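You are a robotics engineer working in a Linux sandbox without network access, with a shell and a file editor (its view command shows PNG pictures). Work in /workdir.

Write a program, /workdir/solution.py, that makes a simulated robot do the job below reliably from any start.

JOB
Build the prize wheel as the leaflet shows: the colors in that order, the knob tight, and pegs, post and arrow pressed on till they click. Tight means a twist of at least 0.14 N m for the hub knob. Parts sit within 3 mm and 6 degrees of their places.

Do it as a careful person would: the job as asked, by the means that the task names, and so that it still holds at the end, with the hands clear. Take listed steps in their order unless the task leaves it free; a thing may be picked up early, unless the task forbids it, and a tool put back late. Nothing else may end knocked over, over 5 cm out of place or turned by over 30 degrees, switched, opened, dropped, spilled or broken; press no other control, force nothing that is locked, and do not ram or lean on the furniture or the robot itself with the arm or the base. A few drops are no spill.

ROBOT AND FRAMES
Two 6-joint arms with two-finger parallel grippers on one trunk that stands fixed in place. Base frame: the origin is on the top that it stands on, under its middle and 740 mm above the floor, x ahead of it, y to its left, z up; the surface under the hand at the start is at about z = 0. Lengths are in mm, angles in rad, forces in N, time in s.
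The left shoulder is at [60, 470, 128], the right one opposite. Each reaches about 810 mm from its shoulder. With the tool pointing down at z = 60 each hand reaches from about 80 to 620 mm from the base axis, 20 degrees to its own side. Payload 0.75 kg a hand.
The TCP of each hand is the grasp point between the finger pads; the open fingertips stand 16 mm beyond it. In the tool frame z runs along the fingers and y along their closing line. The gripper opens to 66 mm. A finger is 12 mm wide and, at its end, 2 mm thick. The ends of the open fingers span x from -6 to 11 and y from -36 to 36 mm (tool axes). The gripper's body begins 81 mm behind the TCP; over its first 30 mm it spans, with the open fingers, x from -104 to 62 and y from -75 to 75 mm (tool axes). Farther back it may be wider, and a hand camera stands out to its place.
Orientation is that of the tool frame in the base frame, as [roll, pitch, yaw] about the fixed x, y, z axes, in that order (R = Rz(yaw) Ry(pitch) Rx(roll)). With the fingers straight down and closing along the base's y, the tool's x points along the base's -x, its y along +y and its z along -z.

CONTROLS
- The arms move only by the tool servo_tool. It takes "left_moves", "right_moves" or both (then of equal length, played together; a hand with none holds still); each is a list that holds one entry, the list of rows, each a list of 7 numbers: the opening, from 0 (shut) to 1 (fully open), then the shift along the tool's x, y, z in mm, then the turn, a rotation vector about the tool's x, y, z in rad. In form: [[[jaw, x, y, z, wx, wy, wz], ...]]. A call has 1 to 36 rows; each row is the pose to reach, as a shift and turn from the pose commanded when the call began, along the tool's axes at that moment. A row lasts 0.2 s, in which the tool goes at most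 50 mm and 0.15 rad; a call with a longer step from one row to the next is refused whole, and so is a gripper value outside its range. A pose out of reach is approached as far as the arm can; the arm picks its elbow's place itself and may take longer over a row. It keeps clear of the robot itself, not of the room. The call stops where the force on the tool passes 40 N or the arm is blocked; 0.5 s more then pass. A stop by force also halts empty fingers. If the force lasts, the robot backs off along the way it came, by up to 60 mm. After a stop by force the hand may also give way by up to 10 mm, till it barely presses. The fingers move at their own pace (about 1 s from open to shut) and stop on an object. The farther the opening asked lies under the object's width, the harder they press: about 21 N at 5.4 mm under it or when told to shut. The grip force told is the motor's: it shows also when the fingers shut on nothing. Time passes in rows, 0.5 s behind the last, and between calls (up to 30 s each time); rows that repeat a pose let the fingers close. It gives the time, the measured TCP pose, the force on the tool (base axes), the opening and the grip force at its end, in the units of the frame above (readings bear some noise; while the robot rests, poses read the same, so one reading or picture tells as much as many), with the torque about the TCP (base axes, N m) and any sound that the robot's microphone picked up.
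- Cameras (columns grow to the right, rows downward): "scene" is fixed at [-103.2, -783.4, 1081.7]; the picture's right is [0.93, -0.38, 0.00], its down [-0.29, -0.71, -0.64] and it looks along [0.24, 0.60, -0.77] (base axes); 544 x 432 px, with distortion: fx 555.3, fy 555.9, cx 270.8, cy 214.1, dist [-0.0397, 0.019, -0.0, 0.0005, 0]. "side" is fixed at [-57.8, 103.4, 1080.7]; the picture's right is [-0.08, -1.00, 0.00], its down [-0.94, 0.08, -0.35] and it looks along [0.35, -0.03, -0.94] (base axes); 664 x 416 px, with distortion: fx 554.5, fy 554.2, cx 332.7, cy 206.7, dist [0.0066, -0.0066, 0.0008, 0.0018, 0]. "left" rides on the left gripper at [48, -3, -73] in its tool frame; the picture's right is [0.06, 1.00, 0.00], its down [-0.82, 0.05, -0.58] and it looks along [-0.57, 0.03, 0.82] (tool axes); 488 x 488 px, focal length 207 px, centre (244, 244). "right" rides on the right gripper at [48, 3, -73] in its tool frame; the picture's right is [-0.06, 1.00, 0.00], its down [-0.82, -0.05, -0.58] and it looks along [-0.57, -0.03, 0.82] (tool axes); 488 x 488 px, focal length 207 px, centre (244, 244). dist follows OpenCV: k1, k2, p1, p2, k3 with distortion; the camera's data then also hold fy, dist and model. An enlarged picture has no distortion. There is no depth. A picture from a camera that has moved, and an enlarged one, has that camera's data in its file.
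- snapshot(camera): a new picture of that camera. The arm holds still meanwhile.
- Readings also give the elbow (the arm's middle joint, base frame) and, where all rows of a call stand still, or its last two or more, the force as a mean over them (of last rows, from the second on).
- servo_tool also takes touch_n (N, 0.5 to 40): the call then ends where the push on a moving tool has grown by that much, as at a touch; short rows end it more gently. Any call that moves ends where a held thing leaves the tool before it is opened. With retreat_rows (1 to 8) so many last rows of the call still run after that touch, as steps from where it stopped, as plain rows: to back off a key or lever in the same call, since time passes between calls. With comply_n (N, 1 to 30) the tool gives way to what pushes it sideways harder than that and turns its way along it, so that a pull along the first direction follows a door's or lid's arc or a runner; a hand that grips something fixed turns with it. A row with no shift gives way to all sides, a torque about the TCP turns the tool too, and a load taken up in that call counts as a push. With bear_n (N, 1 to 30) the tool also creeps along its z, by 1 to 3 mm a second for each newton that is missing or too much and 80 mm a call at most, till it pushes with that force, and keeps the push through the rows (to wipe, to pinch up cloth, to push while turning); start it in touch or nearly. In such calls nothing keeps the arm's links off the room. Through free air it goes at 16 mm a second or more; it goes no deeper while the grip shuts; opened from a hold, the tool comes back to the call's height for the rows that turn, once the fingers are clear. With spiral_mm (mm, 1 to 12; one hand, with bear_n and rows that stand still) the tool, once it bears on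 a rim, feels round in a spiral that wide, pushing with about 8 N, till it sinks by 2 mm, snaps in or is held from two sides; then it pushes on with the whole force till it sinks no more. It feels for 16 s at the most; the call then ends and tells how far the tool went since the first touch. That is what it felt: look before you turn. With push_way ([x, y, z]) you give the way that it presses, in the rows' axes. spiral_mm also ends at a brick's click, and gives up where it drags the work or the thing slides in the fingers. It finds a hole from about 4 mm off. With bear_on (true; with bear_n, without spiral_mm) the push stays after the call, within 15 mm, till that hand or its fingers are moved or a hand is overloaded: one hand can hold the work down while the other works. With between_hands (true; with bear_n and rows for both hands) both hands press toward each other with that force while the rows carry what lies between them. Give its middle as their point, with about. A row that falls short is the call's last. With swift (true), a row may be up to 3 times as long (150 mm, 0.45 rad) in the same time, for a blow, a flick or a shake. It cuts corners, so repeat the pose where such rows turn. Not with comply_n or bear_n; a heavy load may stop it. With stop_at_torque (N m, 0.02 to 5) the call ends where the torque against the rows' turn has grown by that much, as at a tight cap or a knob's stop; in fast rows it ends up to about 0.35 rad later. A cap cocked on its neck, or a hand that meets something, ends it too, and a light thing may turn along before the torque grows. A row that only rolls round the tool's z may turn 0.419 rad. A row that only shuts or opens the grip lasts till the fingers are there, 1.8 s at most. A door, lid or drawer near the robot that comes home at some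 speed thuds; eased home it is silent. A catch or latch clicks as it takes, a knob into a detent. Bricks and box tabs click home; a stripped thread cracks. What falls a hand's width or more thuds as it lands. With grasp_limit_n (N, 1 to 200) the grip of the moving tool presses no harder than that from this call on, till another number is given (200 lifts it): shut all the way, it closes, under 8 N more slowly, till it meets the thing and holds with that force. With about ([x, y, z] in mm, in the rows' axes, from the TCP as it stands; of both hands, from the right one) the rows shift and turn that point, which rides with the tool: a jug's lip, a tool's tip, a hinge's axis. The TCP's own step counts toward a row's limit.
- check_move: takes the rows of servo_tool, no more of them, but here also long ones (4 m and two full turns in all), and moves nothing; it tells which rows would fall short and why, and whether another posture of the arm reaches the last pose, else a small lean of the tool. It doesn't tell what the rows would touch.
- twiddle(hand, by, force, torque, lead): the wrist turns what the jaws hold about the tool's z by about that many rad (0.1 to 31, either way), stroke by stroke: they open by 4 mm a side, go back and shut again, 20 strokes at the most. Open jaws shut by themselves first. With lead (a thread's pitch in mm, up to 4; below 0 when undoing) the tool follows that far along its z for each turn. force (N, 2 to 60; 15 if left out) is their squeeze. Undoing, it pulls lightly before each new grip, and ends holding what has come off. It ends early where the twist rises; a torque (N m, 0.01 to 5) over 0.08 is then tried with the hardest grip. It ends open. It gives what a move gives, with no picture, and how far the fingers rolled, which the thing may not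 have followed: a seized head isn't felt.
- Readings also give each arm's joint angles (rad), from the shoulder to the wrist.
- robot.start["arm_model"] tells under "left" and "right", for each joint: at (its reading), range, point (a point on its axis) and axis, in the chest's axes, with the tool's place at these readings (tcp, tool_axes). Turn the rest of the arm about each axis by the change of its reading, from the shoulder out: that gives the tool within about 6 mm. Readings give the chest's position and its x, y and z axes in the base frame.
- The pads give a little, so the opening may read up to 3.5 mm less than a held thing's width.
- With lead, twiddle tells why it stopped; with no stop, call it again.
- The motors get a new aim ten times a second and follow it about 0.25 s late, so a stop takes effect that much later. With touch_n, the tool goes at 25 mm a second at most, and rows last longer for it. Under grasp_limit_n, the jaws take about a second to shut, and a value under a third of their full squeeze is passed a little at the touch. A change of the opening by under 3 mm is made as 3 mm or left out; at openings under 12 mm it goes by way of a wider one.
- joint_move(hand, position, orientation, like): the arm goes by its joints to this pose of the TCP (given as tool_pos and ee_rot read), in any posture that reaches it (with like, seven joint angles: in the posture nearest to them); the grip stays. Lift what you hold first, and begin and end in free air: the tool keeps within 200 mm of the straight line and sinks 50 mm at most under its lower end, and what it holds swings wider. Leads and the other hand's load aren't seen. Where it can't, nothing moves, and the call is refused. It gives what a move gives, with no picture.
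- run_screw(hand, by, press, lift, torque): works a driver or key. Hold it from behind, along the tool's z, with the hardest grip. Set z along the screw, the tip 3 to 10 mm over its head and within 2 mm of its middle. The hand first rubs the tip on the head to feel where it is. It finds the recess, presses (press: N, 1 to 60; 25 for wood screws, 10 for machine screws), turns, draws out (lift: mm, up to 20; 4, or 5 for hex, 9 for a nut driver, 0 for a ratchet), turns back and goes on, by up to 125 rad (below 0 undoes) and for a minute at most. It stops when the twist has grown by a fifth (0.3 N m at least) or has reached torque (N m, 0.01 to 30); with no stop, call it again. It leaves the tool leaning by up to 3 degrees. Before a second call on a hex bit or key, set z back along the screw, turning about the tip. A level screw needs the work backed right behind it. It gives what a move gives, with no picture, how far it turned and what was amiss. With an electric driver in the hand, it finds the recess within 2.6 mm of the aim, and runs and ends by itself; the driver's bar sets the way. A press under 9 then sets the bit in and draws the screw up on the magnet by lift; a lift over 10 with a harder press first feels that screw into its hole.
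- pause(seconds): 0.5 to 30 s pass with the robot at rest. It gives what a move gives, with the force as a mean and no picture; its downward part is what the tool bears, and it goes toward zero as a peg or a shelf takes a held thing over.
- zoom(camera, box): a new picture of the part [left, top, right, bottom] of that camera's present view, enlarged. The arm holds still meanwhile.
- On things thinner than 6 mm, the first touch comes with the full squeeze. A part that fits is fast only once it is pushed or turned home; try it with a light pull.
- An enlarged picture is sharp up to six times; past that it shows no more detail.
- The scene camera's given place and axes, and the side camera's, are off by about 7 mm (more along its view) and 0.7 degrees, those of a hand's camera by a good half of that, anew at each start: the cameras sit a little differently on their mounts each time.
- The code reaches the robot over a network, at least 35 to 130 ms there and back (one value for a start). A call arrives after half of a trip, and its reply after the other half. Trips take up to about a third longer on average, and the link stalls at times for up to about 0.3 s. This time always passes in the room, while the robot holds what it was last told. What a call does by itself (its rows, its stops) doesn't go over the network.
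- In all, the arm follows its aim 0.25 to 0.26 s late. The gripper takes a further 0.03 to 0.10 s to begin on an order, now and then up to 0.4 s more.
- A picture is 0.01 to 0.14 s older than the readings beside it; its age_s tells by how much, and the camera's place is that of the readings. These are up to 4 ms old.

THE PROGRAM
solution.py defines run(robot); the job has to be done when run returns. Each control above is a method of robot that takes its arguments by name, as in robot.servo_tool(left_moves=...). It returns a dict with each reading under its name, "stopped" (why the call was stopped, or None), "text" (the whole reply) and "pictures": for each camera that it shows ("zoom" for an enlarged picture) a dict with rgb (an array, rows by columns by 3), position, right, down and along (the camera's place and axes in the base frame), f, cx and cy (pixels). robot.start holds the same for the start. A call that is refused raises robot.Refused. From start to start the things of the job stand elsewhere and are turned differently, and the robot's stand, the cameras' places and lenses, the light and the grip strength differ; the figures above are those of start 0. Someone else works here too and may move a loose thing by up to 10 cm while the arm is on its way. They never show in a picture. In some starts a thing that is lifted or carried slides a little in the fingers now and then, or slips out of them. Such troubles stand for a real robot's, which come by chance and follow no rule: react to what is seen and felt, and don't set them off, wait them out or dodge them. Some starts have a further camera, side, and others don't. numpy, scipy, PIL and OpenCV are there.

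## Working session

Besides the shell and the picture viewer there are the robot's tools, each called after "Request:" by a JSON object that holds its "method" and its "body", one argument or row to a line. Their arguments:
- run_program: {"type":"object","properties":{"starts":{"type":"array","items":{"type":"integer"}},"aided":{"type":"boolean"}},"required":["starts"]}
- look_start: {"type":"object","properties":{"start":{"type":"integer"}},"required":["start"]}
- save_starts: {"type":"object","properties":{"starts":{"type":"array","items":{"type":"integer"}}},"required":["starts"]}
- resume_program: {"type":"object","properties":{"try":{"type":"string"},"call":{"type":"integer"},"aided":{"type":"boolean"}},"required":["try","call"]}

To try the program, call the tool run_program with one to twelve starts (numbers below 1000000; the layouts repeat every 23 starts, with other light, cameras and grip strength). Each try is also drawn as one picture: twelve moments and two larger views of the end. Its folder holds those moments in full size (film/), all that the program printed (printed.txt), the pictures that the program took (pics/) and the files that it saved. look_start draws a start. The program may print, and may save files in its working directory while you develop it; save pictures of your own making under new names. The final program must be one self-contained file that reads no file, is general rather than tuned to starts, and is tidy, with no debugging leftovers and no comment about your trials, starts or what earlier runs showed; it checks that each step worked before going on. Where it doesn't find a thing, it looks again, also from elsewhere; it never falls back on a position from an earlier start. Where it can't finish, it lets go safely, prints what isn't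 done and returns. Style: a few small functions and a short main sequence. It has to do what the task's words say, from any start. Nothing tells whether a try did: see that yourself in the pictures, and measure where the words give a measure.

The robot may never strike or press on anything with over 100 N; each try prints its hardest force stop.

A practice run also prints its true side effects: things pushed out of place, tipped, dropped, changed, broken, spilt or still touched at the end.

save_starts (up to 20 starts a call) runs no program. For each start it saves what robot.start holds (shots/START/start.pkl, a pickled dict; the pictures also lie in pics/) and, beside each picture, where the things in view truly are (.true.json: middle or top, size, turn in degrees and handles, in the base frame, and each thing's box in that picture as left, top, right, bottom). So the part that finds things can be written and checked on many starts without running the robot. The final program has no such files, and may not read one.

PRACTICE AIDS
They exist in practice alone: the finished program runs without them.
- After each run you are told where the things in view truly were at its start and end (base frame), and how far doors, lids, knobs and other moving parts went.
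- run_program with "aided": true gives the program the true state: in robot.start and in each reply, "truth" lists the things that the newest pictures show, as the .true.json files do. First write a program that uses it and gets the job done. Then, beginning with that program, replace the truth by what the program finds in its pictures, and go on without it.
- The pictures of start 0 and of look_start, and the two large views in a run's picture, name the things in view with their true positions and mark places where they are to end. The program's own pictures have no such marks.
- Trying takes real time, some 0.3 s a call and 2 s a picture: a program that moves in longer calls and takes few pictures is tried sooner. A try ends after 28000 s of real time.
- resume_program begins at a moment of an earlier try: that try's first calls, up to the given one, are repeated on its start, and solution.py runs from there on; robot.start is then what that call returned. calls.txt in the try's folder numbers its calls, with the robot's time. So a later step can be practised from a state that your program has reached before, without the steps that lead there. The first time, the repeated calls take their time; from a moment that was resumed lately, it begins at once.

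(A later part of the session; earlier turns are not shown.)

```bash
cd /workdir && cat src/e_arm.py src/f_find.py
```

```text
# ---------------------------------------------------------------- moving one arm

OPEN = 66.0
STIFFNESS = np.array([43, 265, 300, 70, 70, 10.4]) * 1000


def between(a, b, share):
    return nudge(a, gap(a, b) * share)


def eased(count):
    """Shares of a way, for so many rows, that start and end gently."""
    t = np.arange(1, count + 1) / count
    return (t + t * t * (3 - 2 * t)) / 2


def jacobian(name, q):
    return np.array([gap(forward(name, q), forward(name, q + step)) for step in np.eye(6) * 1e-4]).T * 1e4


def joint_line(name, start, end, pace):
    """Joint angles from one posture to another, by about so many mm a row."""
    length = max(norm(gap(forward(name, start), forward(name, end))[:3]), abs(end - start).max() * 350)
    return [start + (end - start) * share for share in eased(int(length / pace) + 2)]


def lag(name, q):
    """How far each joint sags beyond its command, and how far friction keeps it behind."""
    tool, heading = forward(name, q), pose(turn=Z * q[0])
    elbow = apply(pose(turn=Y * q[1]), UPPER)[0]
    load = (0.75 * elbow + heading[:3, 0] @ (1.25 * (tool[:3, 3] - shoulder(name)) + (72 - 1.25 * HAND) * tool[:3, 2])) / 100
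    wrist = np.cross(Z, tool[:3, 2]) @ (heading @ pose(turn=Y * (q[1] + q[2] - np.pi / 2)) @ pose(turn=X * q[3]))[:3, :2]
    return np.r_[0, 2.1 + 2.9 * load, 6, 6.2 * wrist, 0] / 1000, np.array([2.7, 9.4 + 1.4 * load, 7, 3, 3, 4]) / 1000


class Arm:
    """An arm, led by its joint angles so that their sag and friction can be made up for."""

    def __init__(self, robot, name):
        self.robot, self.name, self.model = robot, name, Model(name)
        self.jaw, self.clicked = OPEN, False
        self.held = self.hold = self.grasp = self.carried = None
        self.note(robot.start)
        self.relax()

    def note(self, reply):
        turn = Rotation.from_euler("xyz", reply[self.name + "_ee_rot"]).as_rotvec()
        self.q = backward(self.name, pose(reply[self.name + "_tool_pos"], turn))
        self.width, self.reply = reply[self.name + "_gripper_width"], reply
        self.clicked |= any(sound in str(reply.get("heard")) for sound in ("snap", "click"))
        return reply

    @property
    def tool(self):
        return self.model.tool(self.q)

    @property
    def load(self):
        """Points on the held thing, in the tool frame."""
        return np.concatenate([apply(self.carried, prism.points) for prism in self.held.shape]) if self.held else np.zeros((0, 3))

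    def command(self, push=0.0):
        """The pose to command so that the joints come to their goal and the tool pushes down with so many N."""
        sag, band = lag(self.name, self.goal)
        give = -push * jacobian(self.name, self.goal)[2] / STIFFNESS if push else 0
        return forward(self.name, self.goal - sag + self.lean * band + self.trim + give)

    def relax(self):
        """Commands the pose that just holds the arm where it is."""
        self.goal, self.lean, self.trim = self.q, np.zeros(6), np.zeros(6)
        self.aim = self.command()
        angles = Rotation.from_matrix(self.aim[:3, :3]).as_euler("xyz")
        self.note(self.robot.joint_move(hand=self.name, position=self.aim[:3, 3].tolist(), orientation=angles.tolist(),
                                        like=[float(angle) for angle in self.reply[self.name + "_joint angles"]]))

    def moves(self, steps):
        return {self.name + "_moves": [[[self.jaw / OPEN, *step[:3, 3].tolist(), *turn_of(step).tolist()] for step in steps]]}

    def is_allowed(self, tool):
        """Whether the robot lets the hand come to a pose; near the arm's own foot it may not."""
        inward = (shoulder(self.name) - tool[:3, 3]) * (1, 1, 0)
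        if norm(inward) > 260:
            return True
        q = self.model.joints(pose(inward / norm(inward) * 5 - Z * 5) @ tool)
        steps = [inv(self.aim) @ forward(self.name, q) for q in np.linspace(self.goal, q, 17)[1:]]
        return "16" not in self.robot.check_move(**self.moves(steps))["text"].partition("fall short")[2].partition("(")[0]

    def follow(self, aims, **options):
        """Plays commanded poses as rows."""
        rows, start = [], self.aim
        for aim in aims:
            step = gap(self.aim, aim)
            rolls = norm(step[:3]) < 1e-6 and norm(np.cross(step[3:], aim[:3, 2])) < 1e-6
            count = int(max(norm(step[:3]) / 48, norm(step[3:]) / (0.41 if rolls else 0.14))) + 1
            rows += [between(self.aim, aim, (k + 1) / count) for k in range(count)]
            self.aim = aim
        while rows:
            steps = list(itertools.takewhile(lambda step: norm(turn_of(step)) < 2.2, inv(start) @ rows[:36]))
            start, rows = rows[len(steps) - 1], rows[len(steps):]
            reply = self.note(self.robot.servo_tool(**self.moves(steps), **options))
            if reply["stopped"] or "out of reach" in reply["text"]:
                self.relax()
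                raise Trouble(f"the {self.name} arm {reply['stopped'] or 'fell short'}")

    def play(self, path, rest=1):
        """Follows a path of joint angles, after taking up the joints' slack."""
        if any(q is None for q in path):
            raise Trouble(f"a way leads out of the {self.name} arm's reach")
        ahead = path[min(2, len(path) - 1)] - self.goal
        self.lean = np.where(abs(ahead) > 0.003, 0.7 * np.sign(ahead), self.lean)
        aims = [self.command()]
        for q in np.clip(path, *self.model.limits):
            self.trim *= np.exp(-abs(q - self.goal).max() / 0.3)
            self.goal, self.lean = q, np.clip(self.lean + (q - self.goal) / 0.002, -1, 1)
            aims.append(self.command())
        self.follow(aims + aims[-1:] * rest)

    def glide(self, tool, pace=5.0):
        """Moves the tool along a straight line, by so many mm a row."""
        start = self.model.tool(self.goal)
        step = gap(start, tool)
        count = int(max(norm(step[:3]), 150 * norm(step[3:])) / pace) + 2
        self.play([self.model.joints(between(start, tool, share)) for share in eased(count)])

    def steps_to(self, tool, point):
        """The steps of shoulder and wrist that bring a point on the tool to where this pose has it, and how each moves it."""
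        slopes = jacobian(self.name, self.q)[:, [1, 3, 4]]
        slopes = slopes[:3] + np.cross(slopes[3:].T, self.tool[:3, :3] @ point).T
        steps = np.linalg.solve(slopes.T @ slopes + np.eye(3) * 200, slopes.T @ (apply(tool, point) - apply(self.tool, point)))
        return steps, (slopes * steps).T

    def hover(self, tool, point, tolerance):
        """Stops a few mm over a pose and trims the wrist, so that a dip leads a point on the tool to its place there."""
        self.glide(raised(tool, 3.5), 4)
        self.lean[:] = 0
        band, last, sunk = lag(self.name, self.q)[1][3:5] * 0.6, np.zeros(2), False
        for _ in range(24):
            steps, moves = self.steps_to(tool, point)
            depth = -moves[0, 2]
            if depth < 0.5 or (depth > 7 and not sunk):
                self.dip(min(depth - 3.5, 8))
                self.lean[:], sunk = 0, depth > 7 or sunk
            elif norm(moves[1] + moves[2]) < tolerance:
                break
            else:
                step = np.clip(steps[1:], -0.02, 0.02) * (norm(moves[1:]) > 0.2)
                way = np.where(step, np.sign(step), last)
                self.trim[3:5] += step * 0.8 + (way - last) * band
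                last = way
                self.follow([self.command()] * 2)
        self.trim[3:5] -= last * band
        if depth > 12 or norm(moves[1] + moves[2]) > 3:
            raise Trouble(f"the {self.name} hand does not get to its place")
        dbg('hover', _, depth, moves[1] + moves[2])  #D

    def sink(self, tool, point):
        """Dips from a hover to its pose."""
        for least in (0, 1, 2):
            depth = (apply(self.tool, point) - apply(tool, point))[2]
            if depth > least or depth < -2:
                self.dip(min(depth, 7) if depth > 0 else depth + 0.7)
        dbg('sink', apply(self.tool, point) - apply(tool, point))  #D

    def dip_step(self, depth):
        return np.eye(6)[1] * depth / -jacobian(self.name, self.goal)[2, 1]

    def dip(self, depth):
        """Lowers the tool a little by the shoulder alone, which keeps the other joints still."""
        step = self.dip_step(depth)
        self.play([self.goal + step * share for share in np.linspace(0, 1, int(abs(depth) / 1.5) + 2)[1:]], 2)

    def bear(self, push):
        """Pushes straight down with so many N, from the height that the tool has got to."""
        self.goal = self.goal + self.dip_step(self.model.tool(self.goal)[2, 3] - self.tool[2, 3])
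        self.follow([self.command(push - 1.5)] + [self.command(push)] * 3)

    def roll(self, angle, pace=0.4, push=0.0, **options):
        """Turns the last joint to an angle, by so many rad a row."""
        aims, start = [self.command(push)], self.goal
        for value in np.linspace(start[5], angle, int(abs(angle - start[5]) / pace) + 2)[1:]:
            self.goal = np.r_[start[:5], value]
            aims.append(self.command(push))
        self.follow(aims + aims[-1:] * 2, **options)

    def grip(self, opening, **options):
        self.jaw = float(np.clip(opening, 0, OPEN))
        self.follow([self.aim] * 3, **options)

    def look(self, centre=None, size=0):
        """A picture; with a size, an enlarged one that spans so many mm around a centre."""
        if not size:
            picture = self.robot.snapshot(camera=self.name)["pictures"][self.name]
        else:
            local = apply(inv(self.tool @ self.model.mount), centre)
            half = float(np.clip(size / 2 / local[2] * 207, 41, 240))
            middle = np.clip(local[:2] / local[2] * 207 + 244, half, 488 - half)
            corners = np.r_[middle - half, middle + half].round().astype(int).tolist()
            picture = self.robot.zoom(camera=self.name, box=corners)["pictures"]["zoom"]
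        view = View(picture, self.name, self.width)
        view.place(self.model)
        return view


# ---------------------------------------------------------------- finding things on the table

HUES = {"red": 357, "orange": 22, "yellow": 47, "green": 138, "blue": 218, "purple": 268}
PINK, BRASS = 343, 40
TABLE = np.array([[-40.0, -600], [680, 600]])
MAST = [Prism(circle(54), 0, 70), Prism(circle(36), 70, 150), Prism(circle(22), 150, 900)]
ARM_FOOT = [Prism(circle(104), 0, 30), Prism(circle(80), 30, 150), Prism(circle(50), 150, 300)]
WALL = [Prism(box(20, 1500, (790, 0)), 0, 900)]
FIXTURES = [(MAST + WALL, np.eye(4)), *((ARM_FOOT, flat(*shoulder(name)[:2])) for name in SIDE)]
# how a kind lies on the table, the usual way first: its pose, the height of its outline, the period of its turn, a step of that
RESTS = {"base": [(np.eye(4), PLATE_TOP, 2 * np.pi, 0.07)], "disc": [(np.eye(4), RIM_TOP, SIXTH, 0.07)],
         "wedge": [(np.eye(4), 14, 2 * np.pi, 0.15)], "arrow": [(np.eye(4), 9, 2 * np.pi, 0.15)],
         "knob": [(np.eye(4), 20, 1, 1)], "bearing": [(np.eye(4), 12, 1, 1)],
         "peg": [(LYING, 6.5, np.pi, 0.27), (np.eye(4), 20, 1, 1)],
         "post": [(np.eye(4), 54.5, np.pi, 0.27), (pose((0, 31, 6.9), X * np.pi / 2), 13.8, np.pi, 0.15),
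                  (pose((-31, 0, 9.65), Y * np.pi / 2), 19.3, np.pi, 0.15)]}


def usual_rest(kind):
    return RESTS[kind][0][0]


class Thing:
    """A part. Once it is mounted on a parent, its place counts in that parent's frame."""

    def __init__(self, kind, where, rest=None):
        self.kind, self.shape, self.place, self.rest = kind, SHAPES[kind], where, rest
        self.parent = self.colour = self.hue = self.seat = None
        self.tight = self.in_the_way = False
        self.share, self.thread, self.tries, self.troubles, self.shunned = 1.0, 0.0, 0, 0, []

    def __str__(self):
        return f"{self.colour} {self.kind}" if self.colour else self.kind

    @property
    def pose(self):
        return self.parent.pose @ self.place if self.parent else self.place

    @pose.setter
    def pose(self, where):
        self.place = inv(self.parent.pose) @ where if self.parent else where

    @property
    def levelled(self):
        """Its pose, set truly on the table unless it lies on something else."""
        if self.rest is None:
            return self.pose
        where = self.pose @ inv(self.rest)
        return flat(*where[:2, 3], yaw_of(where)) @ self.rest

    @property
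    def solid(self):
        return self.shape, self.pose

    @property
    def middle(self):
        return apply(self.pose, extent(self.kind)[0])


def extent(kind):
    """The middle of a kind's shape, and its length from corner to corner."""
    points = np.concatenate([prism.points for prism in SHAPES[kind]])
    return (points.min(0) + points.max(0)) / 2, norm(points.max(0) - points.min(0))


def hue_gap(hue, other):
    return abs(wrap(hue - other, 360))


def tint(views, thing):
    """The hue, saturation and brightness of a thing, as medians over the views."""
    prism = thing.shape[0]
    points = prism.points if thing.kind == "peg" else prism.points[len(prism.corners):]
    points = apply(thing.pose, np.concatenate([points.mean(0) + (points - points.mean(0)) * k for k in (0.6, 0.75)]))
    colours = np.concatenate([view.colours(points) for view in views] + [np.zeros((1, 3))])
    return cv2.cvtColor(np.median(colours, 0).astype(np.float32)[None, None] / 255, cv2.COLOR_RGB2HSV)[0, 0]


def looks_right(views, thing):
    hue, saturation, value = tint(views, thing)
    if not thing.colour:
        thing.hue = hue
    return {"wedge": hue_gap(hue, thing.hue) < 20 and saturation > (0.5 if hue_gap(hue, 35) < 25 else 0.2),
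            "arrow": hue_gap(hue, PINK) < 24 and saturation > 0.3,
            "peg": hue_gap(hue, BRASS) < 14 and saturation > 0.5, "knob": value < 0.45 and saturation < 0.5,
            "base": value < 0.6 and saturation < 0.4}.get(thing.kind, saturation < 0.55)


def name_colours(wedges):
    misses = [[hue_gap(wedge.hue, hue) ** 2 for hue in HUES.values()] for wedge in wedges]
    for row, column in zip(*optimize.linear_sum_assignment(misses)):
        wedges[row].colour = list(HUES)[column]


def near(views, point, most=4):
    """The closest views that show a point."""
    shown = [view for view in views if view.sees(point[None])[0] and norm(point - view.eye) < 2.2 * view.eye[2] + 60]
    return sorted(shown, key=lambda view: norm(point - view.eye) / view.focal)[:most]


def edge_map(views, pieces, grid, cell):
    """The views' edges on a level grid, outside some convex pieces: strength and doubled direction, as a complex number."""
    total, cover = np.zeros(grid.shape[:2], np.complex64), np.zeros(grid.shape[:2], np.float32)
    for view in views:
        mask = view.free.copy()
        for points in pieces:
            view.cover(mask, points, 2)
        pixels, distance = view.pixel(grid), norm(grid - view.eye)
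        seen = cv2.erode(view.sample(mask, pixels, cv2.BORDER_CONSTANT), np.ones((3, 3))) * (distance < 2.2 * view.eye[2] + 60)
        level = cv2.GaussianBlur(view.sample(view.smooth, pixels), (0, 0), 0.7)
        tensor = ((cv2.Sobel(level, -1, 0, 1) + 1j * cv2.Sobel(level, -1, 1, 0)) ** 2).sum(2) / 64
        floor = (7 * np.minimum(cell * view.focal / distance, 1.5)) ** 2
        weight = seen * (300 / distance) ** 3
        total += tensor / (abs(tensor) + floor) * weight
        cover += weight
    return total / (cover + 0.05)


def likely_places(views, kind, solids, area, count, cell, way=0, level=0):
    """The poses in an area where the outline of a kind, lying one of its ways at a level, matches the views' edges best."""
    rest, height, period, step = RESTS[kind][way]
    grid = np.stack([*np.meshgrid(*(np.arange(a, b, cell) for a, b in area.T), indexing="ij")], -1)
    grid = np.insert(grid, 2, height + level, -1).astype(np.float32)
    pieces = [apply(where, prism.points) for shape, where in solids for prism in shape]
    edges = edge_map(views, [points for points in pieces if points[:, 2].max() > level + 6], grid, cell)
    parts = [cv2.GaussianBlur(np.ascontiguousarray(part), (0, 0), 0.8) for part in (edges.real, edges.imag)]
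    points, ways = (np.concatenate(a) for a in zip(*(p.edges(apply(inv(rest), Z * 3000), cell / 2) for p in SHAPES[kind])))
    points, ways = apply(rest, points), ways @ rest[:3, :3].T
    keep = (abs(points[:, 2] - height) < 5) & (norm(ways[:, :2]) > 0.3)
    points, ways, half = points[keep, :2], ways[keep, :2], int(norm(points[:, :2]).max() / cell) + 2
    yaws, scores = np.arange(0, period, step), []
    for yaw in yaws:
        kernel = np.zeros((2 * half + 1,) * 2, np.complex64)
        across = turned(ways, yaw + np.pi / 2) @ [1, 1j]
        np.add.at(kernel, tuple((turned(points, yaw) / cell + half).round().astype(int).T), (across / abs(across)) ** 2)
        scores.append(sum(cv2.filter2D(part, -1, np.ascontiguousarray(k), borderType=cv2.BORDER_CONSTANT)
                          for part, k in zip(parts, (kernel.real, kernel.imag))).astype(np.float16))
    best, which = np.max(scores, 0).astype(np.float32), np.argmax(scores, 0)
    peaks = np.argwhere((best == ndimage.maximum_filter(best, int(14 / cell) | 1)) & (best > 0.12 * len(points)))
    peaks = sorted(map(tuple, peaks), key=lambda peak: -best[peak])[:count]
    return [flat(*grid[peak][:2], yaws[which[peak]], level) @ rest for peak in peaks]


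def shows_hole(views, where):
    """Whether the dark bore of a peg is seen where this pose has it."""
    bore = apply(where, np.insert(ring(1.6, 8), 2, 0, 1))
    return any((view.colours(bore).max(1) < 30).any() for view in views if apply(inv(where), view.eye)[2] < 0)


def settle(views, kind, guess, solids, slack, reach):
    """The best fit of a kind near a guess; a base, or a peg or post that lies, is also tried the other way round."""
    middle = apply(guess, extent(kind)[0])
    ways = [guess]
    if kind == "base" or (kind in ("peg", "post") and guess[2, 2] < 0.5):
        ways.append(pose(middle, Z * np.pi) @ pose(-middle) @ guess)
    solids = [solid for solid in solids if norm(solid[1][:2, 3] - middle[:2]) < 260]
    results = [fit_part(views, kind, way, slack, reach, solids) for way in ways]
    return max(results, key=lambda result: result.share + 0.1 * shows_hole(views, result.pose) if kind == "peg" else result.merit())


def search(views, kind, solids, count, area=TABLE, least=0.6, way=0, level=0):
    """Up to count things of a kind that the views show apart from the known solids, the surest first."""
    found = []
    for guess in likely_places(views, kind, solids, area, count + 14, 3.0 if kind in ("base", "disc") else 1.5, way, level):
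        thing = Thing(kind, guess, None if level else RESTS[kind][way][0])
        close = near(views, thing.middle)
        if close and looks_right(close, thing):
            result = settle(close, kind, guess, solids, (3, 3, 3, 0.1, 0.1, 0.15) if level else (3, 3, 0.3, 0.002, 0.002, 0.15), 3)
            thing.pose, thing.share = result.pose, result.share
            if result.share > least and result.count >= 12:
                found.append(thing)
    kept = []
    for thing in sorted(found, key=lambda thing: -thing.share):
        if all(norm(thing.middle - other.middle) > 12 for other in kept):
            kept.append(thing)
    return kept[:count]


def colour_wheels(view):
    """Rings of six patches of the wedges' colours in a picture, each as the patches' pixels by colour."""
    hue, saturation, value = cv2.split(cv2.cvtColor(view.rgb.astype(np.float32) / 255, cv2.COLOR_RGB2HSV))
    nearest = np.argmin([hue_gap(hue, h) for h in HUES.values()], 0)
    patches = []
    for k, colour in enumerate(HUES):
        vivid = (saturation > (0.62 if colour in ("orange", "yellow") else 0.35)) & (value > 0.15) & (view.free > 0)
        mask = cv2.morphologyEx((vivid & (nearest == k)).astype(np.uint8), cv2.MORPH_OPEN, np.ones((3, 3)))
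        _, _, stats, centres = cv2.connectedComponentsWithStats(mask)
        patches.append(centres[1:][stats[1:, 4] > 15] + 0.5)
    for seed in patches[3] if all(map(len, patches)) else ():
        spots = np.tile(seed, (6, 1))
        for _ in range(2):
            spots = np.array([found[norm(found - spots.mean(0)).argmin()] for found in patches])
        order = np.argsort(np.arctan2(*(spots - spots.mean(0)).T[::-1]))
        wheel = spots[order] - spots.mean(0)
        if norm(wheel + np.roll(wheel, 3, 0)).max() < 0.3 * norm(wheel).mean():
            yield {list(HUES)[k]: spots[k] for k in order}


def find_leaflet(views):
    """The leaflet, and the angle of each colour on its wheel "from above", counted from the side of the arrow."""
    centre = np.array([48.0, -90, 0])
    options = []
    for view in views:
        for wheel in colour_wheels(view):
            pixels = np.array(list(wheel.values()))
            spot = view.on_level(pixels.mean(0), apply(LEANING, centre)[2])
            rays = view.on_level(pixels, 0) - view.eye
            for yaw in np.arange(-0.8, 0.81, 0.04):
                sheet = flat(0, 0, yaw) @ LEANING
                sheet[:3, 3] = spot - sheet[:3, :3] @ centre
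                hits = view.eye + rays * ((spot - view.eye) @ sheet[:3, 2] / (rays @ sheet[:3, 2]))[:, None]
                spokes = (apply(inv(sheet), hits) - centre) @ [1j, -1, 0]
                options.append((abs(spokes - 20 * np.exp(1j * (wrap(-np.angle(spokes) + SIXTH / 2, SIXTH) + np.angle(spokes)))).mean(),
                                sheet, dict(zip(wheel, np.angle(spokes)))))
    for miss, sheet, angles in sorted(options, key=cheapest)[:12:3]:
        result = fit(near(views, apply(sheet, (100, 0, 0)), 8), SHAPES["leaflet"], sheet, (12, 12, 1, 0.003, 0.003, 0.1), 25)
        if miss < 2.5 and result.share > 0.6:
            return Thing("leaflet", result.pose), angles
    return None, None
```

```bash
cd /workdir && cat src/g_room.py src/h_plan.py src/i_bench.py
```

```text
# ---------------------------------------------------------------- keeping the arms clear

def surface(low, high, step=14):
    """Points on the faces of a box."""
    axes = [np.linspace(a, b, int((b - a) / step) + 2) for a, b in zip(low, high)]
    grid = np.stack(np.meshgrid(*axes), -1).reshape(-1, 3)
    return grid[(np.isclose(grid, low) | np.isclose(grid, high)).any(1)]


def finger_skin():
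    sections, points = np.array(FINGER)[::-1], []
    for z in 16 - np.linspace(0, 97 ** 0.7, 24) ** (1 / 0.7):
        x0, x1, y0, y1 = (np.interp(z, sections[:, 0], column) for column in sections.T[1:])
        points += [(x, y, z) for x in np.linspace(x0, x1, 9) for y in (y0, y1)]
    return np.array(points)


def leaflet_steps(width):
    return [Prism(box(10, width, (x, 0)), -3, 0) for x in range(5, 301, 10)]


SKIN = finger_skin()
BODY = np.concatenate([surface((-25, -76, -111), (25, 76, -81)), surface((-104, -40, -111), (0, 40, -81)),
                       surface((-135, -40, -165), (0, 40, -111)), surface((25, -22, -100), (68, 22, -60)),
                       surface((-32, -36, -230), (32, 36, -111))])
EASY = np.array([[-2.6, -1.5, 0.36, -2.0, 0.3, -2.9], [2.6, 1.17, 2.95, 2.0, 2.12, 2.9]])
SAFE_HEIGHT, BENT = 110.0, 0.75


def finger_points(opening):
    half = SKIN + Y * opening / 2
    return np.r_[half, half * (1, -1, 1)]


def strain(arm, q):
    """A cost for joint angles near their limits, or so stretched that friction reads as a large force; infinite beyond."""
    low, high = np.clip(EASY, *arm.model.limits)
    spare = -1 if q is None else np.minimum(q - low, (high - q) * (1, 3, 1, 1, 1.5, 1))
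    if np.min(spare) < 0:
        return np.inf
    return 3 * np.clip(0.45 - spare, 0, None).sum() + 6 * max(0.85 - q[2], 0) + 0.3 * abs(q[3]) + 0.1 * abs(q[5])


def within_reach(arm, tool, bend):
    """The joint angles for a pose that is drawn toward the shoulder till the elbow bends so far, and tilted as needed."""
    wrist = apply(inv(arm.model.foot()) @ tool, -Z * (HAND + arm.model.longer)) - shoulder(arm.name)
    span = (norm(UPPER) + FORE) * np.cos((bend + arm.model.errors[2] - np.arctan2(UPPER[0], UPPER[2])) / 2)
    pull = max(1 - np.sqrt(max(span ** 2 - wrist[2] ** 2, 0)) / norm(wrist[:2]), 0)
    q = arm.model.joints(pose(-wrist * (pull, pull, 0)) @ tool)
    return None if q is None else np.minimum(q, [np.inf] * 4 + [min(EASY[1, 4], arm.model.limits[1, 4]), np.inf])


def column(arm, tool, step=12):
    """The joint angles on the way up from a pose, straight at first, till the hand and its load are at a safe height."""
    lowest = apply(tool, np.r_[finger_points(OPEN), BODY, arm.load])[:, 2].min()
    height, clear = max(SAFE_HEIGHT - lowest, 1), arm.model.joints(raised(tool, 15))
    bend = np.clip(0 if clear is None else clear[2], EASY[0, 2] + 0.02, BENT)
    return [within_reach(arm, raised(tool, height * share), bend) for share in eased(int(height / step) + 2)]


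class Room:
    """The heights of all that stands on the table, grown sideways by several margins."""

    CORNER, SIZE = np.array([-350, -850]), (1250, 1700)

    def __init__(self, solids):
        pieces = [apply(where, prism.points) for shape, where in solids for prism in shape if prism.hides]
        self.heights = np.zeros(self.SIZE, np.int16)
        for points in sorted(pieces, key=lambda points: points[:, 2].max()):
            hull = cv2.convexHull((points[:, :2] - self.CORNER)[:, ::-1].round().astype(np.int32))
            cv2.fillConvexPoly(self.heights, hull, int(round(points[:, 2].max())))
        self.grown = {margin: cv2.dilate(self.heights, np.ones((2 * margin + 1,) * 2)) for margin in (0, 3, 7, 18)}

    def cells(self, points):
        return tuple(np.clip((points[:, :2] - self.CORNER).round().astype(int), 0, np.array(self.SIZE) - 1).T)

    def spare(self, points, margin):
        return (points[:, 2] - self.grown[margin][self.cells(points)]).min()

    def cost(self, arm, q, opening, passing=False):
        """What speaks against a posture; infinite where the arm would touch something."""
        if strain(arm, q) == np.inf and not (passing and q is not None):
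            return np.inf
        tool = arm.model.tool(q)
        elbow = apply(pose(shoulder(arm.name), Z * q[0]) @ pose(turn=Y * q[1]), UPPER)
        body = np.r_[apply(tool, BODY), np.linspace(apply(tool, -Z * HAND), elbow, 12) - Z * 35]
        fingers = apply(tool, np.r_[finger_points(opening), arm.load] if passing else finger_points(opening))
        if self.spare(fingers, 0) < 0.5 or self.spare(body, 7) < 4:
            return np.inf
        cost = 1.0 * (self.spare(body, 18) < 12)
        if passing:
            return cost + 2.0 * (self.spare(fingers, 18) < 12)
        return cost + strain(arm, q) + 2.0 * (self.spare(fingers, 3) < 0.5) + 0.5 * (self.spare(fingers, 7) < 0.5)

    def approach_cost(self, arm, tool, opening, rise):
        """The cost of a pose that is approached from above, in a straight line over the last so many mm."""
        q = arm.model.joints(tool)
        cost = self.cost(arm, q, opening)
        if cost < np.inf:
            cost += max(strain(arm, arm.model.joints(raised(tool, rise))) - strain(arm, q), 0)
        if cost < np.inf and strain(arm, arm.model.joints(raised(tool, SAFE_HEIGHT))) > 2.5:
            cost += 0.2 * max(self.cost(arm, q, opening) for q in column(arm, tool, step=30))
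        return cost

    def route(self, arm, start, end):
        """The best path of joint angles between two postures at a safe height."""
        def drawn_in(q):
            tool = arm.model.tool(q)
            wrist = (apply(tool, -Z * HAND) - shoulder(arm.name)) * (1, 1, 0)
            return arm.model.joints(pose(wrist * (290 / norm(wrist) - 1) + Z * 30) @ tool)

        first, last, middle = drawn_in(start), drawn_in(end), (start + end) / 2 - np.eye(6)[1] * 0.15
        best = np.inf, None
        for vias in ([], [middle], [first], [last], [first, last]):
            stops = [start, *(via for via in vias if via is not None), end]
            path = [q for a, b in zip(stops, stops[1:]) for q in joint_line(arm.name, a, b, 30)]
            cost = sum(self.cost(arm, q, arm.width, True) for q in path[1:-1]) + 0.5 * len(vias)
            best = min(best, (cost, path), key=cheapest)
            if cost < 1.5:
                break
        if best[0] == np.inf:
            raise Trouble(f"no free way for the {arm.name} arm")
        return best[1]

    def free_spots(self, radius):
        """Places on the table with so much free room around them."""
        room = cv2.distanceTransform((self.heights == 0).astype(np.uint8), cv2.DIST_L2, 3)
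        spots = np.array([(x, y) for x in range(60, 480, 15) for y in range(-420, 421, 15)])
        spare = room[self.cells(spots)] - radius
        return spots[spare > 0], spare[spare > 0]


# ---------------------------------------------------------------- choosing an arm and a grip

TURNS = np.arange(24) * np.pi / 12
TILTS = (0, 0.25, -0.25, 0.5, -0.5, 0.75, -0.75)
TIPS = np.array([3.5, 0, 16])
# how far above its seat a part first meets what it goes on, and how far the fingers open beyond it to let go
ENTRY = {"bearing": 55, "disc": 43, "knob": 12, "wedge": 4.5, "peg": 10.3, "post": 14.7, "arrow": 8}
LEEWAY = 7.0
# the cost of setting a part down on its way
DETOUR = 3.5


class Grip:
    """The tool's pose on a part, from where the lowest fingertip goes. A grip that is not final only serves to move the part."""

    def __init__(self, spot, yaw, width, tilt, roll=0.0, cost=0.0, final=True):
        rise = 4.8 * abs(np.sin(tilt)) + (width + LEEWAY) / 2 * abs(np.sin(roll))
        self.tool = spot @ pose(Z * rise, Z * yaw) @ DOWN @ pose(turn=X * roll) @ pose(turn=Y * tilt) @ pose(-TIPS)
        self.width, self.cost, self.final = width, cost + 6 * abs(roll), final

    def opening(self, leeway=LEEWAY):
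        return min(self.width + leeway, OPEN)

    def is_like(self, other):
        return self.width == other.width and norm(self.tool[:3, 2] - other.tool[:3, 2]) < 0.15


def upright_grips(spot, sides, tilts=TILTS, rolls=(0,), final=True):
    return [Grip(pose(spot), yaw, width, tilt, roll, 3 * abs(tilt), final and not roll)
            for yaw, width in sides for tilt in tilts for roll in rolls]


def slanted_grips(spot, width, rolls):
    """Grips on a thing that lies on its side. Taken aslant from its top end, it can be stood up; best with the camera above."""
    return [Grip(spot, yaw, width, tilt * side, roll, 3 * abs(tilt - 0.7) + 0.5 * (side < 0) if tilt > 0.5 else abs(tilt),
                 tilt > 0.5 and abs(roll) < 0.25)
            for yaw, side in ((0, 1), (np.pi, -1)) for tilt in (0.7, 0.61, 0.52, 0.3, 0, -0.3, -0.6) for roll in rolls]


ROUND = {width: [(yaw, width) for yaw in TURNS] for width in (13, 30, 32, 33)}
ACROSS = [(np.pi / 2, 51), (-np.pi / 2, 51)]
GRIPS = {"bearing": upright_grips(Z * 2, ROUND[32]),
         "disc": upright_grips(Z * 12, ROUND[30]),
         "knob": [Grip(flat(0, 0, yaw, 3) @ pose(-X * TIPS[0]), yaw=0, width=33, tilt=0) for yaw in TURNS[1::2]] +
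                 upright_grips(Z * 3, ROUND[33][::2], TILTS[1:], final=False),
         "wedge": upright_grips(Z * 6.5, ACROSS, np.arange(-3, 4) * 0.2) +
                  [grip for y in (-9, 0, 9) for grip in upright_grips((0, y, 1.5), ACROSS, TILTS, (-0.15, 0, 0.15), False)],
         "peg": slanted_grips(inv(LYING) @ pose((1.5, 0, 1.2)), 13, (0, 0.17, -0.17, 0.34, -0.34)),
         "post": upright_grips(Z * 28, [(k * np.pi / 2, (13.8, 19.3)[k % 2]) for k in range(4)]),
         "arrow": upright_grips(Z * 2.5, [(0, 15.7), (np.pi, 15.7)], TILTS, (0, 0.2, -0.2))}


def hold_cost(room, arm, where, grip, leeway, rise):
    tool = where @ grip.tool
    return room.approach_cost(arm, tool, grip.opening(leeway), rise) if tool[2, 2] < -0.4 else np.inf


def options(room, holds, places, leeway, rise):
    """For each arm and grip that can hold a thing at one of the places: the least cost, and that place."""
    found, known = {}, {}
    for (arm, grip), where in itertools.product(holds, places):
        key = arm.name, grip.width, (np.round(where @ grip.tool, 2) + 0.0).tobytes()
        if key not in known:
            known[key] = hold_cost(room, arm, where, grip, leeway, rise)
        if known[key] < found.get((arm, grip), (np.inf,))[0]:
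            found[arm, grip] = known[key], where
    return found


def stopover(room, thing, firsts, seconds):
    """The best way to set a thing down on the table with one of the first holds, for one of the second: cost, arm, grip, place."""
    spots, spare = room.free_spots(extent(thing.kind)[1] / 2 + 8)
    best = np.inf, None, None, None
    for arms in itertools.product(*(dict.fromkeys(arm for arm, _ in costs) for costs in (firsts, seconds))):
        holds = [sorted(((cost, *key) for key, cost in costs.items() if key[0] is arm), key=cheapest)[:8]
                 for arm, costs in zip(arms, (firsts, seconds))]
        far = np.max([abs(norm(spots - shoulder(arm.name)[:2]) - 380) for arm in arms], 0)
        chosen = []
        for spot in spots[np.argsort(np.clip(far, 80, None) - 2 * np.clip(spare, 0, 25))]:
            if all(norm(spot - other) > 35 for other in chosen) and len(chosen) < (5 if best[0] < np.inf else 25):
                chosen.append(spot)
                for yaw in TURNS[::2]:
                    where = flat(*spot, yaw) @ usual_rest(thing.kind) @ pose(-extent(thing.kind)[0] * (1, 1, 0))
                    down, up = (min(((cost + hold_cost(room, arm, where, grip, LEEWAY, 25), arm, grip) for cost, arm, grip in some),
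                                    key=cheapest) for some in holds)
                    best = min(best, (down[0] + up[0], *down[1:], where), key=cheapest)
    return best


def pick_options(room, arms, thing):
    spins = TURNS[::2] if thing.kind == "peg" and thing.pose[2, 2] > 0.9 else [0]
    return options(room, itertools.product(arms, GRIPS[thing.kind]), [thing.pose @ flat(0, 0, spin) for spin in spins], LEEWAY, 25)


def plan(room, arms, thing, seats, later):
    """The arm and grip to take a thing with, its pose for that, where to bring it, and whether that is one of its seats.

    With no seats it is only to be moved, to where it can be taken in the room as that will be later."""
    picks = {(arm, grip): pick for (arm, grip), pick in pick_options(room, arms, thing).items() if arm.is_allowed(pick[1] @ grip.tool)}
    holds = [(arm, grip) for arm in arms for grip in GRIPS[thing.kind] if grip.final and ((arm, grip) in picks or grip.cost < 1)]
    places = options(room, holds, seats, LEEWAY - 2, ENTRY[thing.kind] + 12) if seats else dict.fromkeys(holds, (0, None))
    own = {(arm, grip): grip.cost + 2 * sum(arm is other and grip.is_like(failed) for other, failed in thing.shunned)
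           for arm, grip in {*picks, *places}}
    firsts, seconds = ({key: cost + own[key] for key, (cost, _) in found.items()} for found in (picks, places))
    if not firsts or not seconds:
        raise Trouble(f"no hand can mount the {thing}") if firsts else Hemmed(f"no hand can take the {thing}")
    cost, *best = min(((picks[key][0] + seconds[key], *key, places[key][1], True) for key in seconds if seats and key in picks),
                      key=cheapest, default=(np.inf,))
    if cost > min(firsts.values()) + min(seconds.values()) + DETOUR:
        relay = stopover(later, thing, firsts, seconds)
        cost, *best = min((cost, *best), (relay[0] + DETOUR, *relay[1:], False), key=cheapest)
    if cost == np.inf:
        raise Trouble(f"no way to bring the {thing} to its seat")
    dbg('plan', thing, best[0].name, GRIPS[thing.kind].index(best[1]), round(cost, 1), '' if best[3] else ('RELAY', best[2][:2, 3]))  #D
    arm, grip, target, final = best
    return arm, grip, picks[arm, grip][1], target, final


# ---------------------------------------------------------------- the two arms and what they know of the table

class Bench:
    def __init__(self, robot):
        self.arms = [Arm(robot, name) for name in SIDE]
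        self.things, self.views, self.colours = [], [], None
        self.leaflet = leaflet_steps(700), flat(500, 0) @ LEANING

    def all(self, kind):
        return [thing for thing in self.things if thing.kind == kind]

    def solids(self, *without):
        without += tuple(arm.held for arm in self.arms)
        return FIXTURES + [thing.solid for thing in self.things if thing not in without]

    def nearest(self, point):
        """The arms, the nearer to a point first."""
        return sorted(self.arms, key=lambda arm: norm(point - shoulder(arm.name)))

    def room(self, *without):
        return Room(self.solids(*without) + [self.leaflet])

    def room_with_wheel(self, *without):
        """The room as it is once the wheel is built."""
        return Room(self.solids(*without) + [self.leaflet, (WHEEL, self.all("base")[0].pose)])

    def move(self, arm, tool):
        """Brings a hand up, and over to the safe height above a pose."""
        up, end = column(arm, arm.model.tool(arm.goal)), column(arm, tool)[-1]
        if up[-1] is None or end is None:
            raise Trouble(f"a place is out of the {arm.name} arm's reach")
        arm.play(up + self.room().route(arm, up[-1], end))

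    def park(self, arm):
        rest = flat(290, 430 * SIDE[arm.name], 0, 240) @ DOWN
        if norm(gap(arm.tool, rest)[:3]) > 40:
            self.move(arm, rest)

    def travel(self, arm, tool):
        for other in self.arms:
            if other is not arm:
                self.park(other)
        self.move(arm, tool)

    def view(self, arm, target, distance=330, yaw=0.0, tilt=0.0, roll=0.0, size=0):
        """A picture of a point from above, or from as near to that as the arm can get; None where it can't."""
        target, room, best = np.array(target, float), self.room(), (np.inf, None)
        heading = np.arctan2(*(target - shoulder(arm.name))[1::-1])
        for extra, lean in itertools.product((0, 30, 60), np.arange(-0.8, 0.7, 0.2)):
            tool = pose(turn=Z * (heading + yaw)) @ DOWN @ pose(turn=Y * (tilt + lean)) @ pose(turn=X * roll)
            tool[:3, 3] = target - tool[:3, :3] @ (CAMERA[arm.name][:3, 3] + (distance + extra) * np.array([-0.13, 0, 0.99]))
            if apply(tool, np.r_[BODY, [TIPS]])[:, 2].min() > SAFE_HEIGHT:
                cost = room.cost(arm, arm.model.joints(tool), OPEN) + 2.5 * abs(lean) + extra / 40
                best = min(best, (cost, tool), key=cheapest)
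        if best[1] is not None:
            arm.jaw = OPEN
            self.travel(arm, best[1])
            return arm.look(target, size)


# ---------------------------------------------------------------- getting to know the table

SURVEY = [(330, 420), (540, 400), (520, 130), (310, 150), (340, 20), (90, 60), (110, 280)]
SECOND_SURVEY = [(230, 520), (430, 520), (600, 270), (420, 270), (480, 20), (200, 20), (210, 240), (20, 200), (30, 330)]
ANGLES = [(0, 0, 0.35), (1.2, 0, 0), (2.3, 0.3, -0.3), (0.3, -0.4, -0.35), (-1.2, 0, 0), (-2.3, 0.3, 0.3)]
PARTS = {"base": 1, "disc": 1, "wedge": 6, "arrow": 1, "knob": 1, "bearing": 1, "peg": 6, "post": 1}
ROUGH = (10, 10, 10, 0.05, 0.05, 0.05)


def survey(bench, spots, distance=330, yaw=0.0):
    views = [bench.view(arm, (x, y * SIDE[arm.name], 0), distance, yaw * SIDE[arm.name]) for arm in bench.arms for x, y in spots]
    return [view for view in views if view]


def rough_fit(view):
    """The base as one view shows it, fitted from many guesses since the camera's pose is only roughly known."""
    guesses = [guess for guess in likely_places([view], "base", [], TABLE, 3, 5.0) if looks_right([view], Thing("base", guess))]
    best = max((settle([view], "base", guess, [], ROUGH, 20) for guess in guesses), key=Fit.merit, default=None)
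    for _ in range(3 if best and best.count > 40 else 0):
        shifts = [np.r_[(best.pose[:3, 3] - view.eye) * 0.06, 0, 0, 0], *np.eye(6)[3:] * 0.07]
        guesses = [nudge(best.pose, shift * sign) for shift in shifts for sign in (1, -1)] + [best.pose @ flat(0, 0, np.pi)]
        best = max([best] + [fit([view], SHAPES["base"], guess, ROUGH, 12) for guess in guesses], key=Fit.merit)
    return best


def rough_base(views):
    """The views that agree on the base before the arms are calibrated, each with its fit."""
    for view in views:
        view.base = view.base or rough_fit(view)
    found = [(view, view.base) for view in views if view.base and view.base.count > 60 and view.base.share > 0.72]

    def agreeing(result):
        return [(view, other) for view, other in found if (abs(gap(result.pose, other.pose)) < (60, 60, 50, 0.2, 0.2, 0.3)).all()]
    return max((agreeing(result) for _, result in found), key=lambda group: sum(result.count for _, result in group), default=[])


def refine(bench, sightings, things):
    """Adjusts the arms' models, the views and the things' places to sightings; returns the share of them that agree."""
    models = {arm.name: arm.model for arm in bench.arms}
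    places = adjust(models, sightings, [thing.pose for thing in things])
    for thing, where in zip(things, places):
        thing.pose = where
    for view in bench.views:
        view.place(models[view.arm])
    dbg('refine', ' '.join('%s%d:%.0f' % (s.arm[0], s.key, norm(s.miss(models[s.arm], places[s.key]))) for s in sightings))  #D
    return np.mean([norm(s.miss(models[s.arm], places[s.key])) < 6 for s in sightings])


def calibrate(bench):
    """Learns where the hands and their cameras truly are, from many views of the large parts; tells if that worked."""
    found = rough_base(bench.views)
    if not found:
        return False
    base = Thing("base", max(found, key=lambda pair: pair[1].count)[1].pose, usual_rest("base"))
    bench.views += filter(None, [bench.view(arm, base.pose[:3, 3] * (1, 1, 0), 240, *angles) for arm in bench.arms for angles in ANGLES])
    found = rough_base(bench.views)
    if min(sum(view.arm == name for view, _ in found) for name in SIDE) < 3:
        return False
    refine(bench, [Sighting(view, 0, result) for view, result in found], [base])
    things = [base]
    for slack, reach, more in ((6, 9, ()), (3, 5, ("disc", "wedge")), (1.5, 2, ())):
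        for kind in more:
            things += search(bench.views, kind, FIXTURES + [thing.solid for thing in things], PARTS[kind], least=0.5)
        sightings = []
        for view, (key, thing) in itertools.product(bench.views, enumerate(things)):
            if norm(thing.middle - view.eye) < 480:
                result = fit_part([view], thing.kind, thing.pose, slack * np.array([1, 1, 1, 0.0033, 0.0033, 0.005]), reach)
                if result.count > (15 if thing.kind == "wedge" else 60) and result.share > 0.65:
                    sightings.append(Sighting(view, key, result))
        agreed = refine(bench, sightings, things) if sightings else 0
    bench.things = [base]
    return agreed > 0.75


def touch_off(bench, arm):
    """Learns the length of a hand's fingers by a light touch on the table."""
    room = bench.room()
    spots, _ = room.free_spots(40)
    for spot in spots[np.argsort(norm(spots - (330, 130 * SIDE[arm.name])))]:
        tool = flat(*spot, np.arctan2(*(spot - shoulder(arm.name)[:2])[::-1]), 8) @ DOWN @ pose(-TIPS)
        if room.approach_cost(arm, tool, 20, 20) < 3:
            arm.jaw = 20
            bench.travel(arm, tool)
            come_down(arm, tool)
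            for depth in (6, 5, 4):
                arm.dip(depth)
                if apply(arm.model.tool(arm.goal), TIPS)[2] < apply(arm.tool, TIPS)[2] - 4:
                    break
            arm.model.longer += np.clip(apply(arm.tool, finger_points(arm.width))[:, 2].min(), -5, 6)
            dbg('touch', arm.name, spot, arm.model.longer, depth, arm.reply[arm.name + '_force'])  #D
            arm.dip(-10)
            return


def find_parts(bench, all_ways=False):
    """Adds the parts that the views show and that are not known yet; returns what is still missing."""
    if not bench.colours:
        leaflet, bench.colours = find_leaflet(bench.views)
        if leaflet:
            bench.leaflet = leaflet_steps(424), leaflet.pose
    board = SHAPES["leaflet"], bench.leaflet[1]
    for kind, count in PARTS.items():
        for way in range(len(RESTS[kind]) if all_ways else 1):
            if len(bench.all(kind)) < count:
                for thing in search(bench.views, kind, bench.solids() + [board], count + 4, way=way):
                    sure = thing.share > 0.86 and len(near(bench.views, thing.middle)) > 1
                    if len(bench.all(kind)) < count and (sure or verify(bench, thing)):
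                        bench.things.append(thing)
    name_colours(bench.all("wedge"))
    return [kind for kind, count in PARTS.items() if len(bench.all(kind)) < count] + ["leaflet"] * (not bench.colours)


def get_to_know(bench):
    for yaw in (0, 0.6, -0.6):
        bench.things, bench.views = [], survey(bench, SURVEY, 330, yaw)
        if calibrate(bench):
            break
    else:
        raise Trouble("the base was not found")
    missing = find_parts(bench)
    for yaw in (0.8, -0.8):
        if missing:
            dbg('missing', missing)  #D
            bench.views += survey(bench, SECOND_SURVEY, 260, yaw)
            missing = find_parts(bench, yaw < 0)
    for arm in bench.arms[::-1]:
        touch_off(bench, arm)
    dbg(' '.join('%s(%d,%d)%.2f' % (t, *t.middle[:2], t.share) for t in bench.things), missing)  #D
    return missing
```

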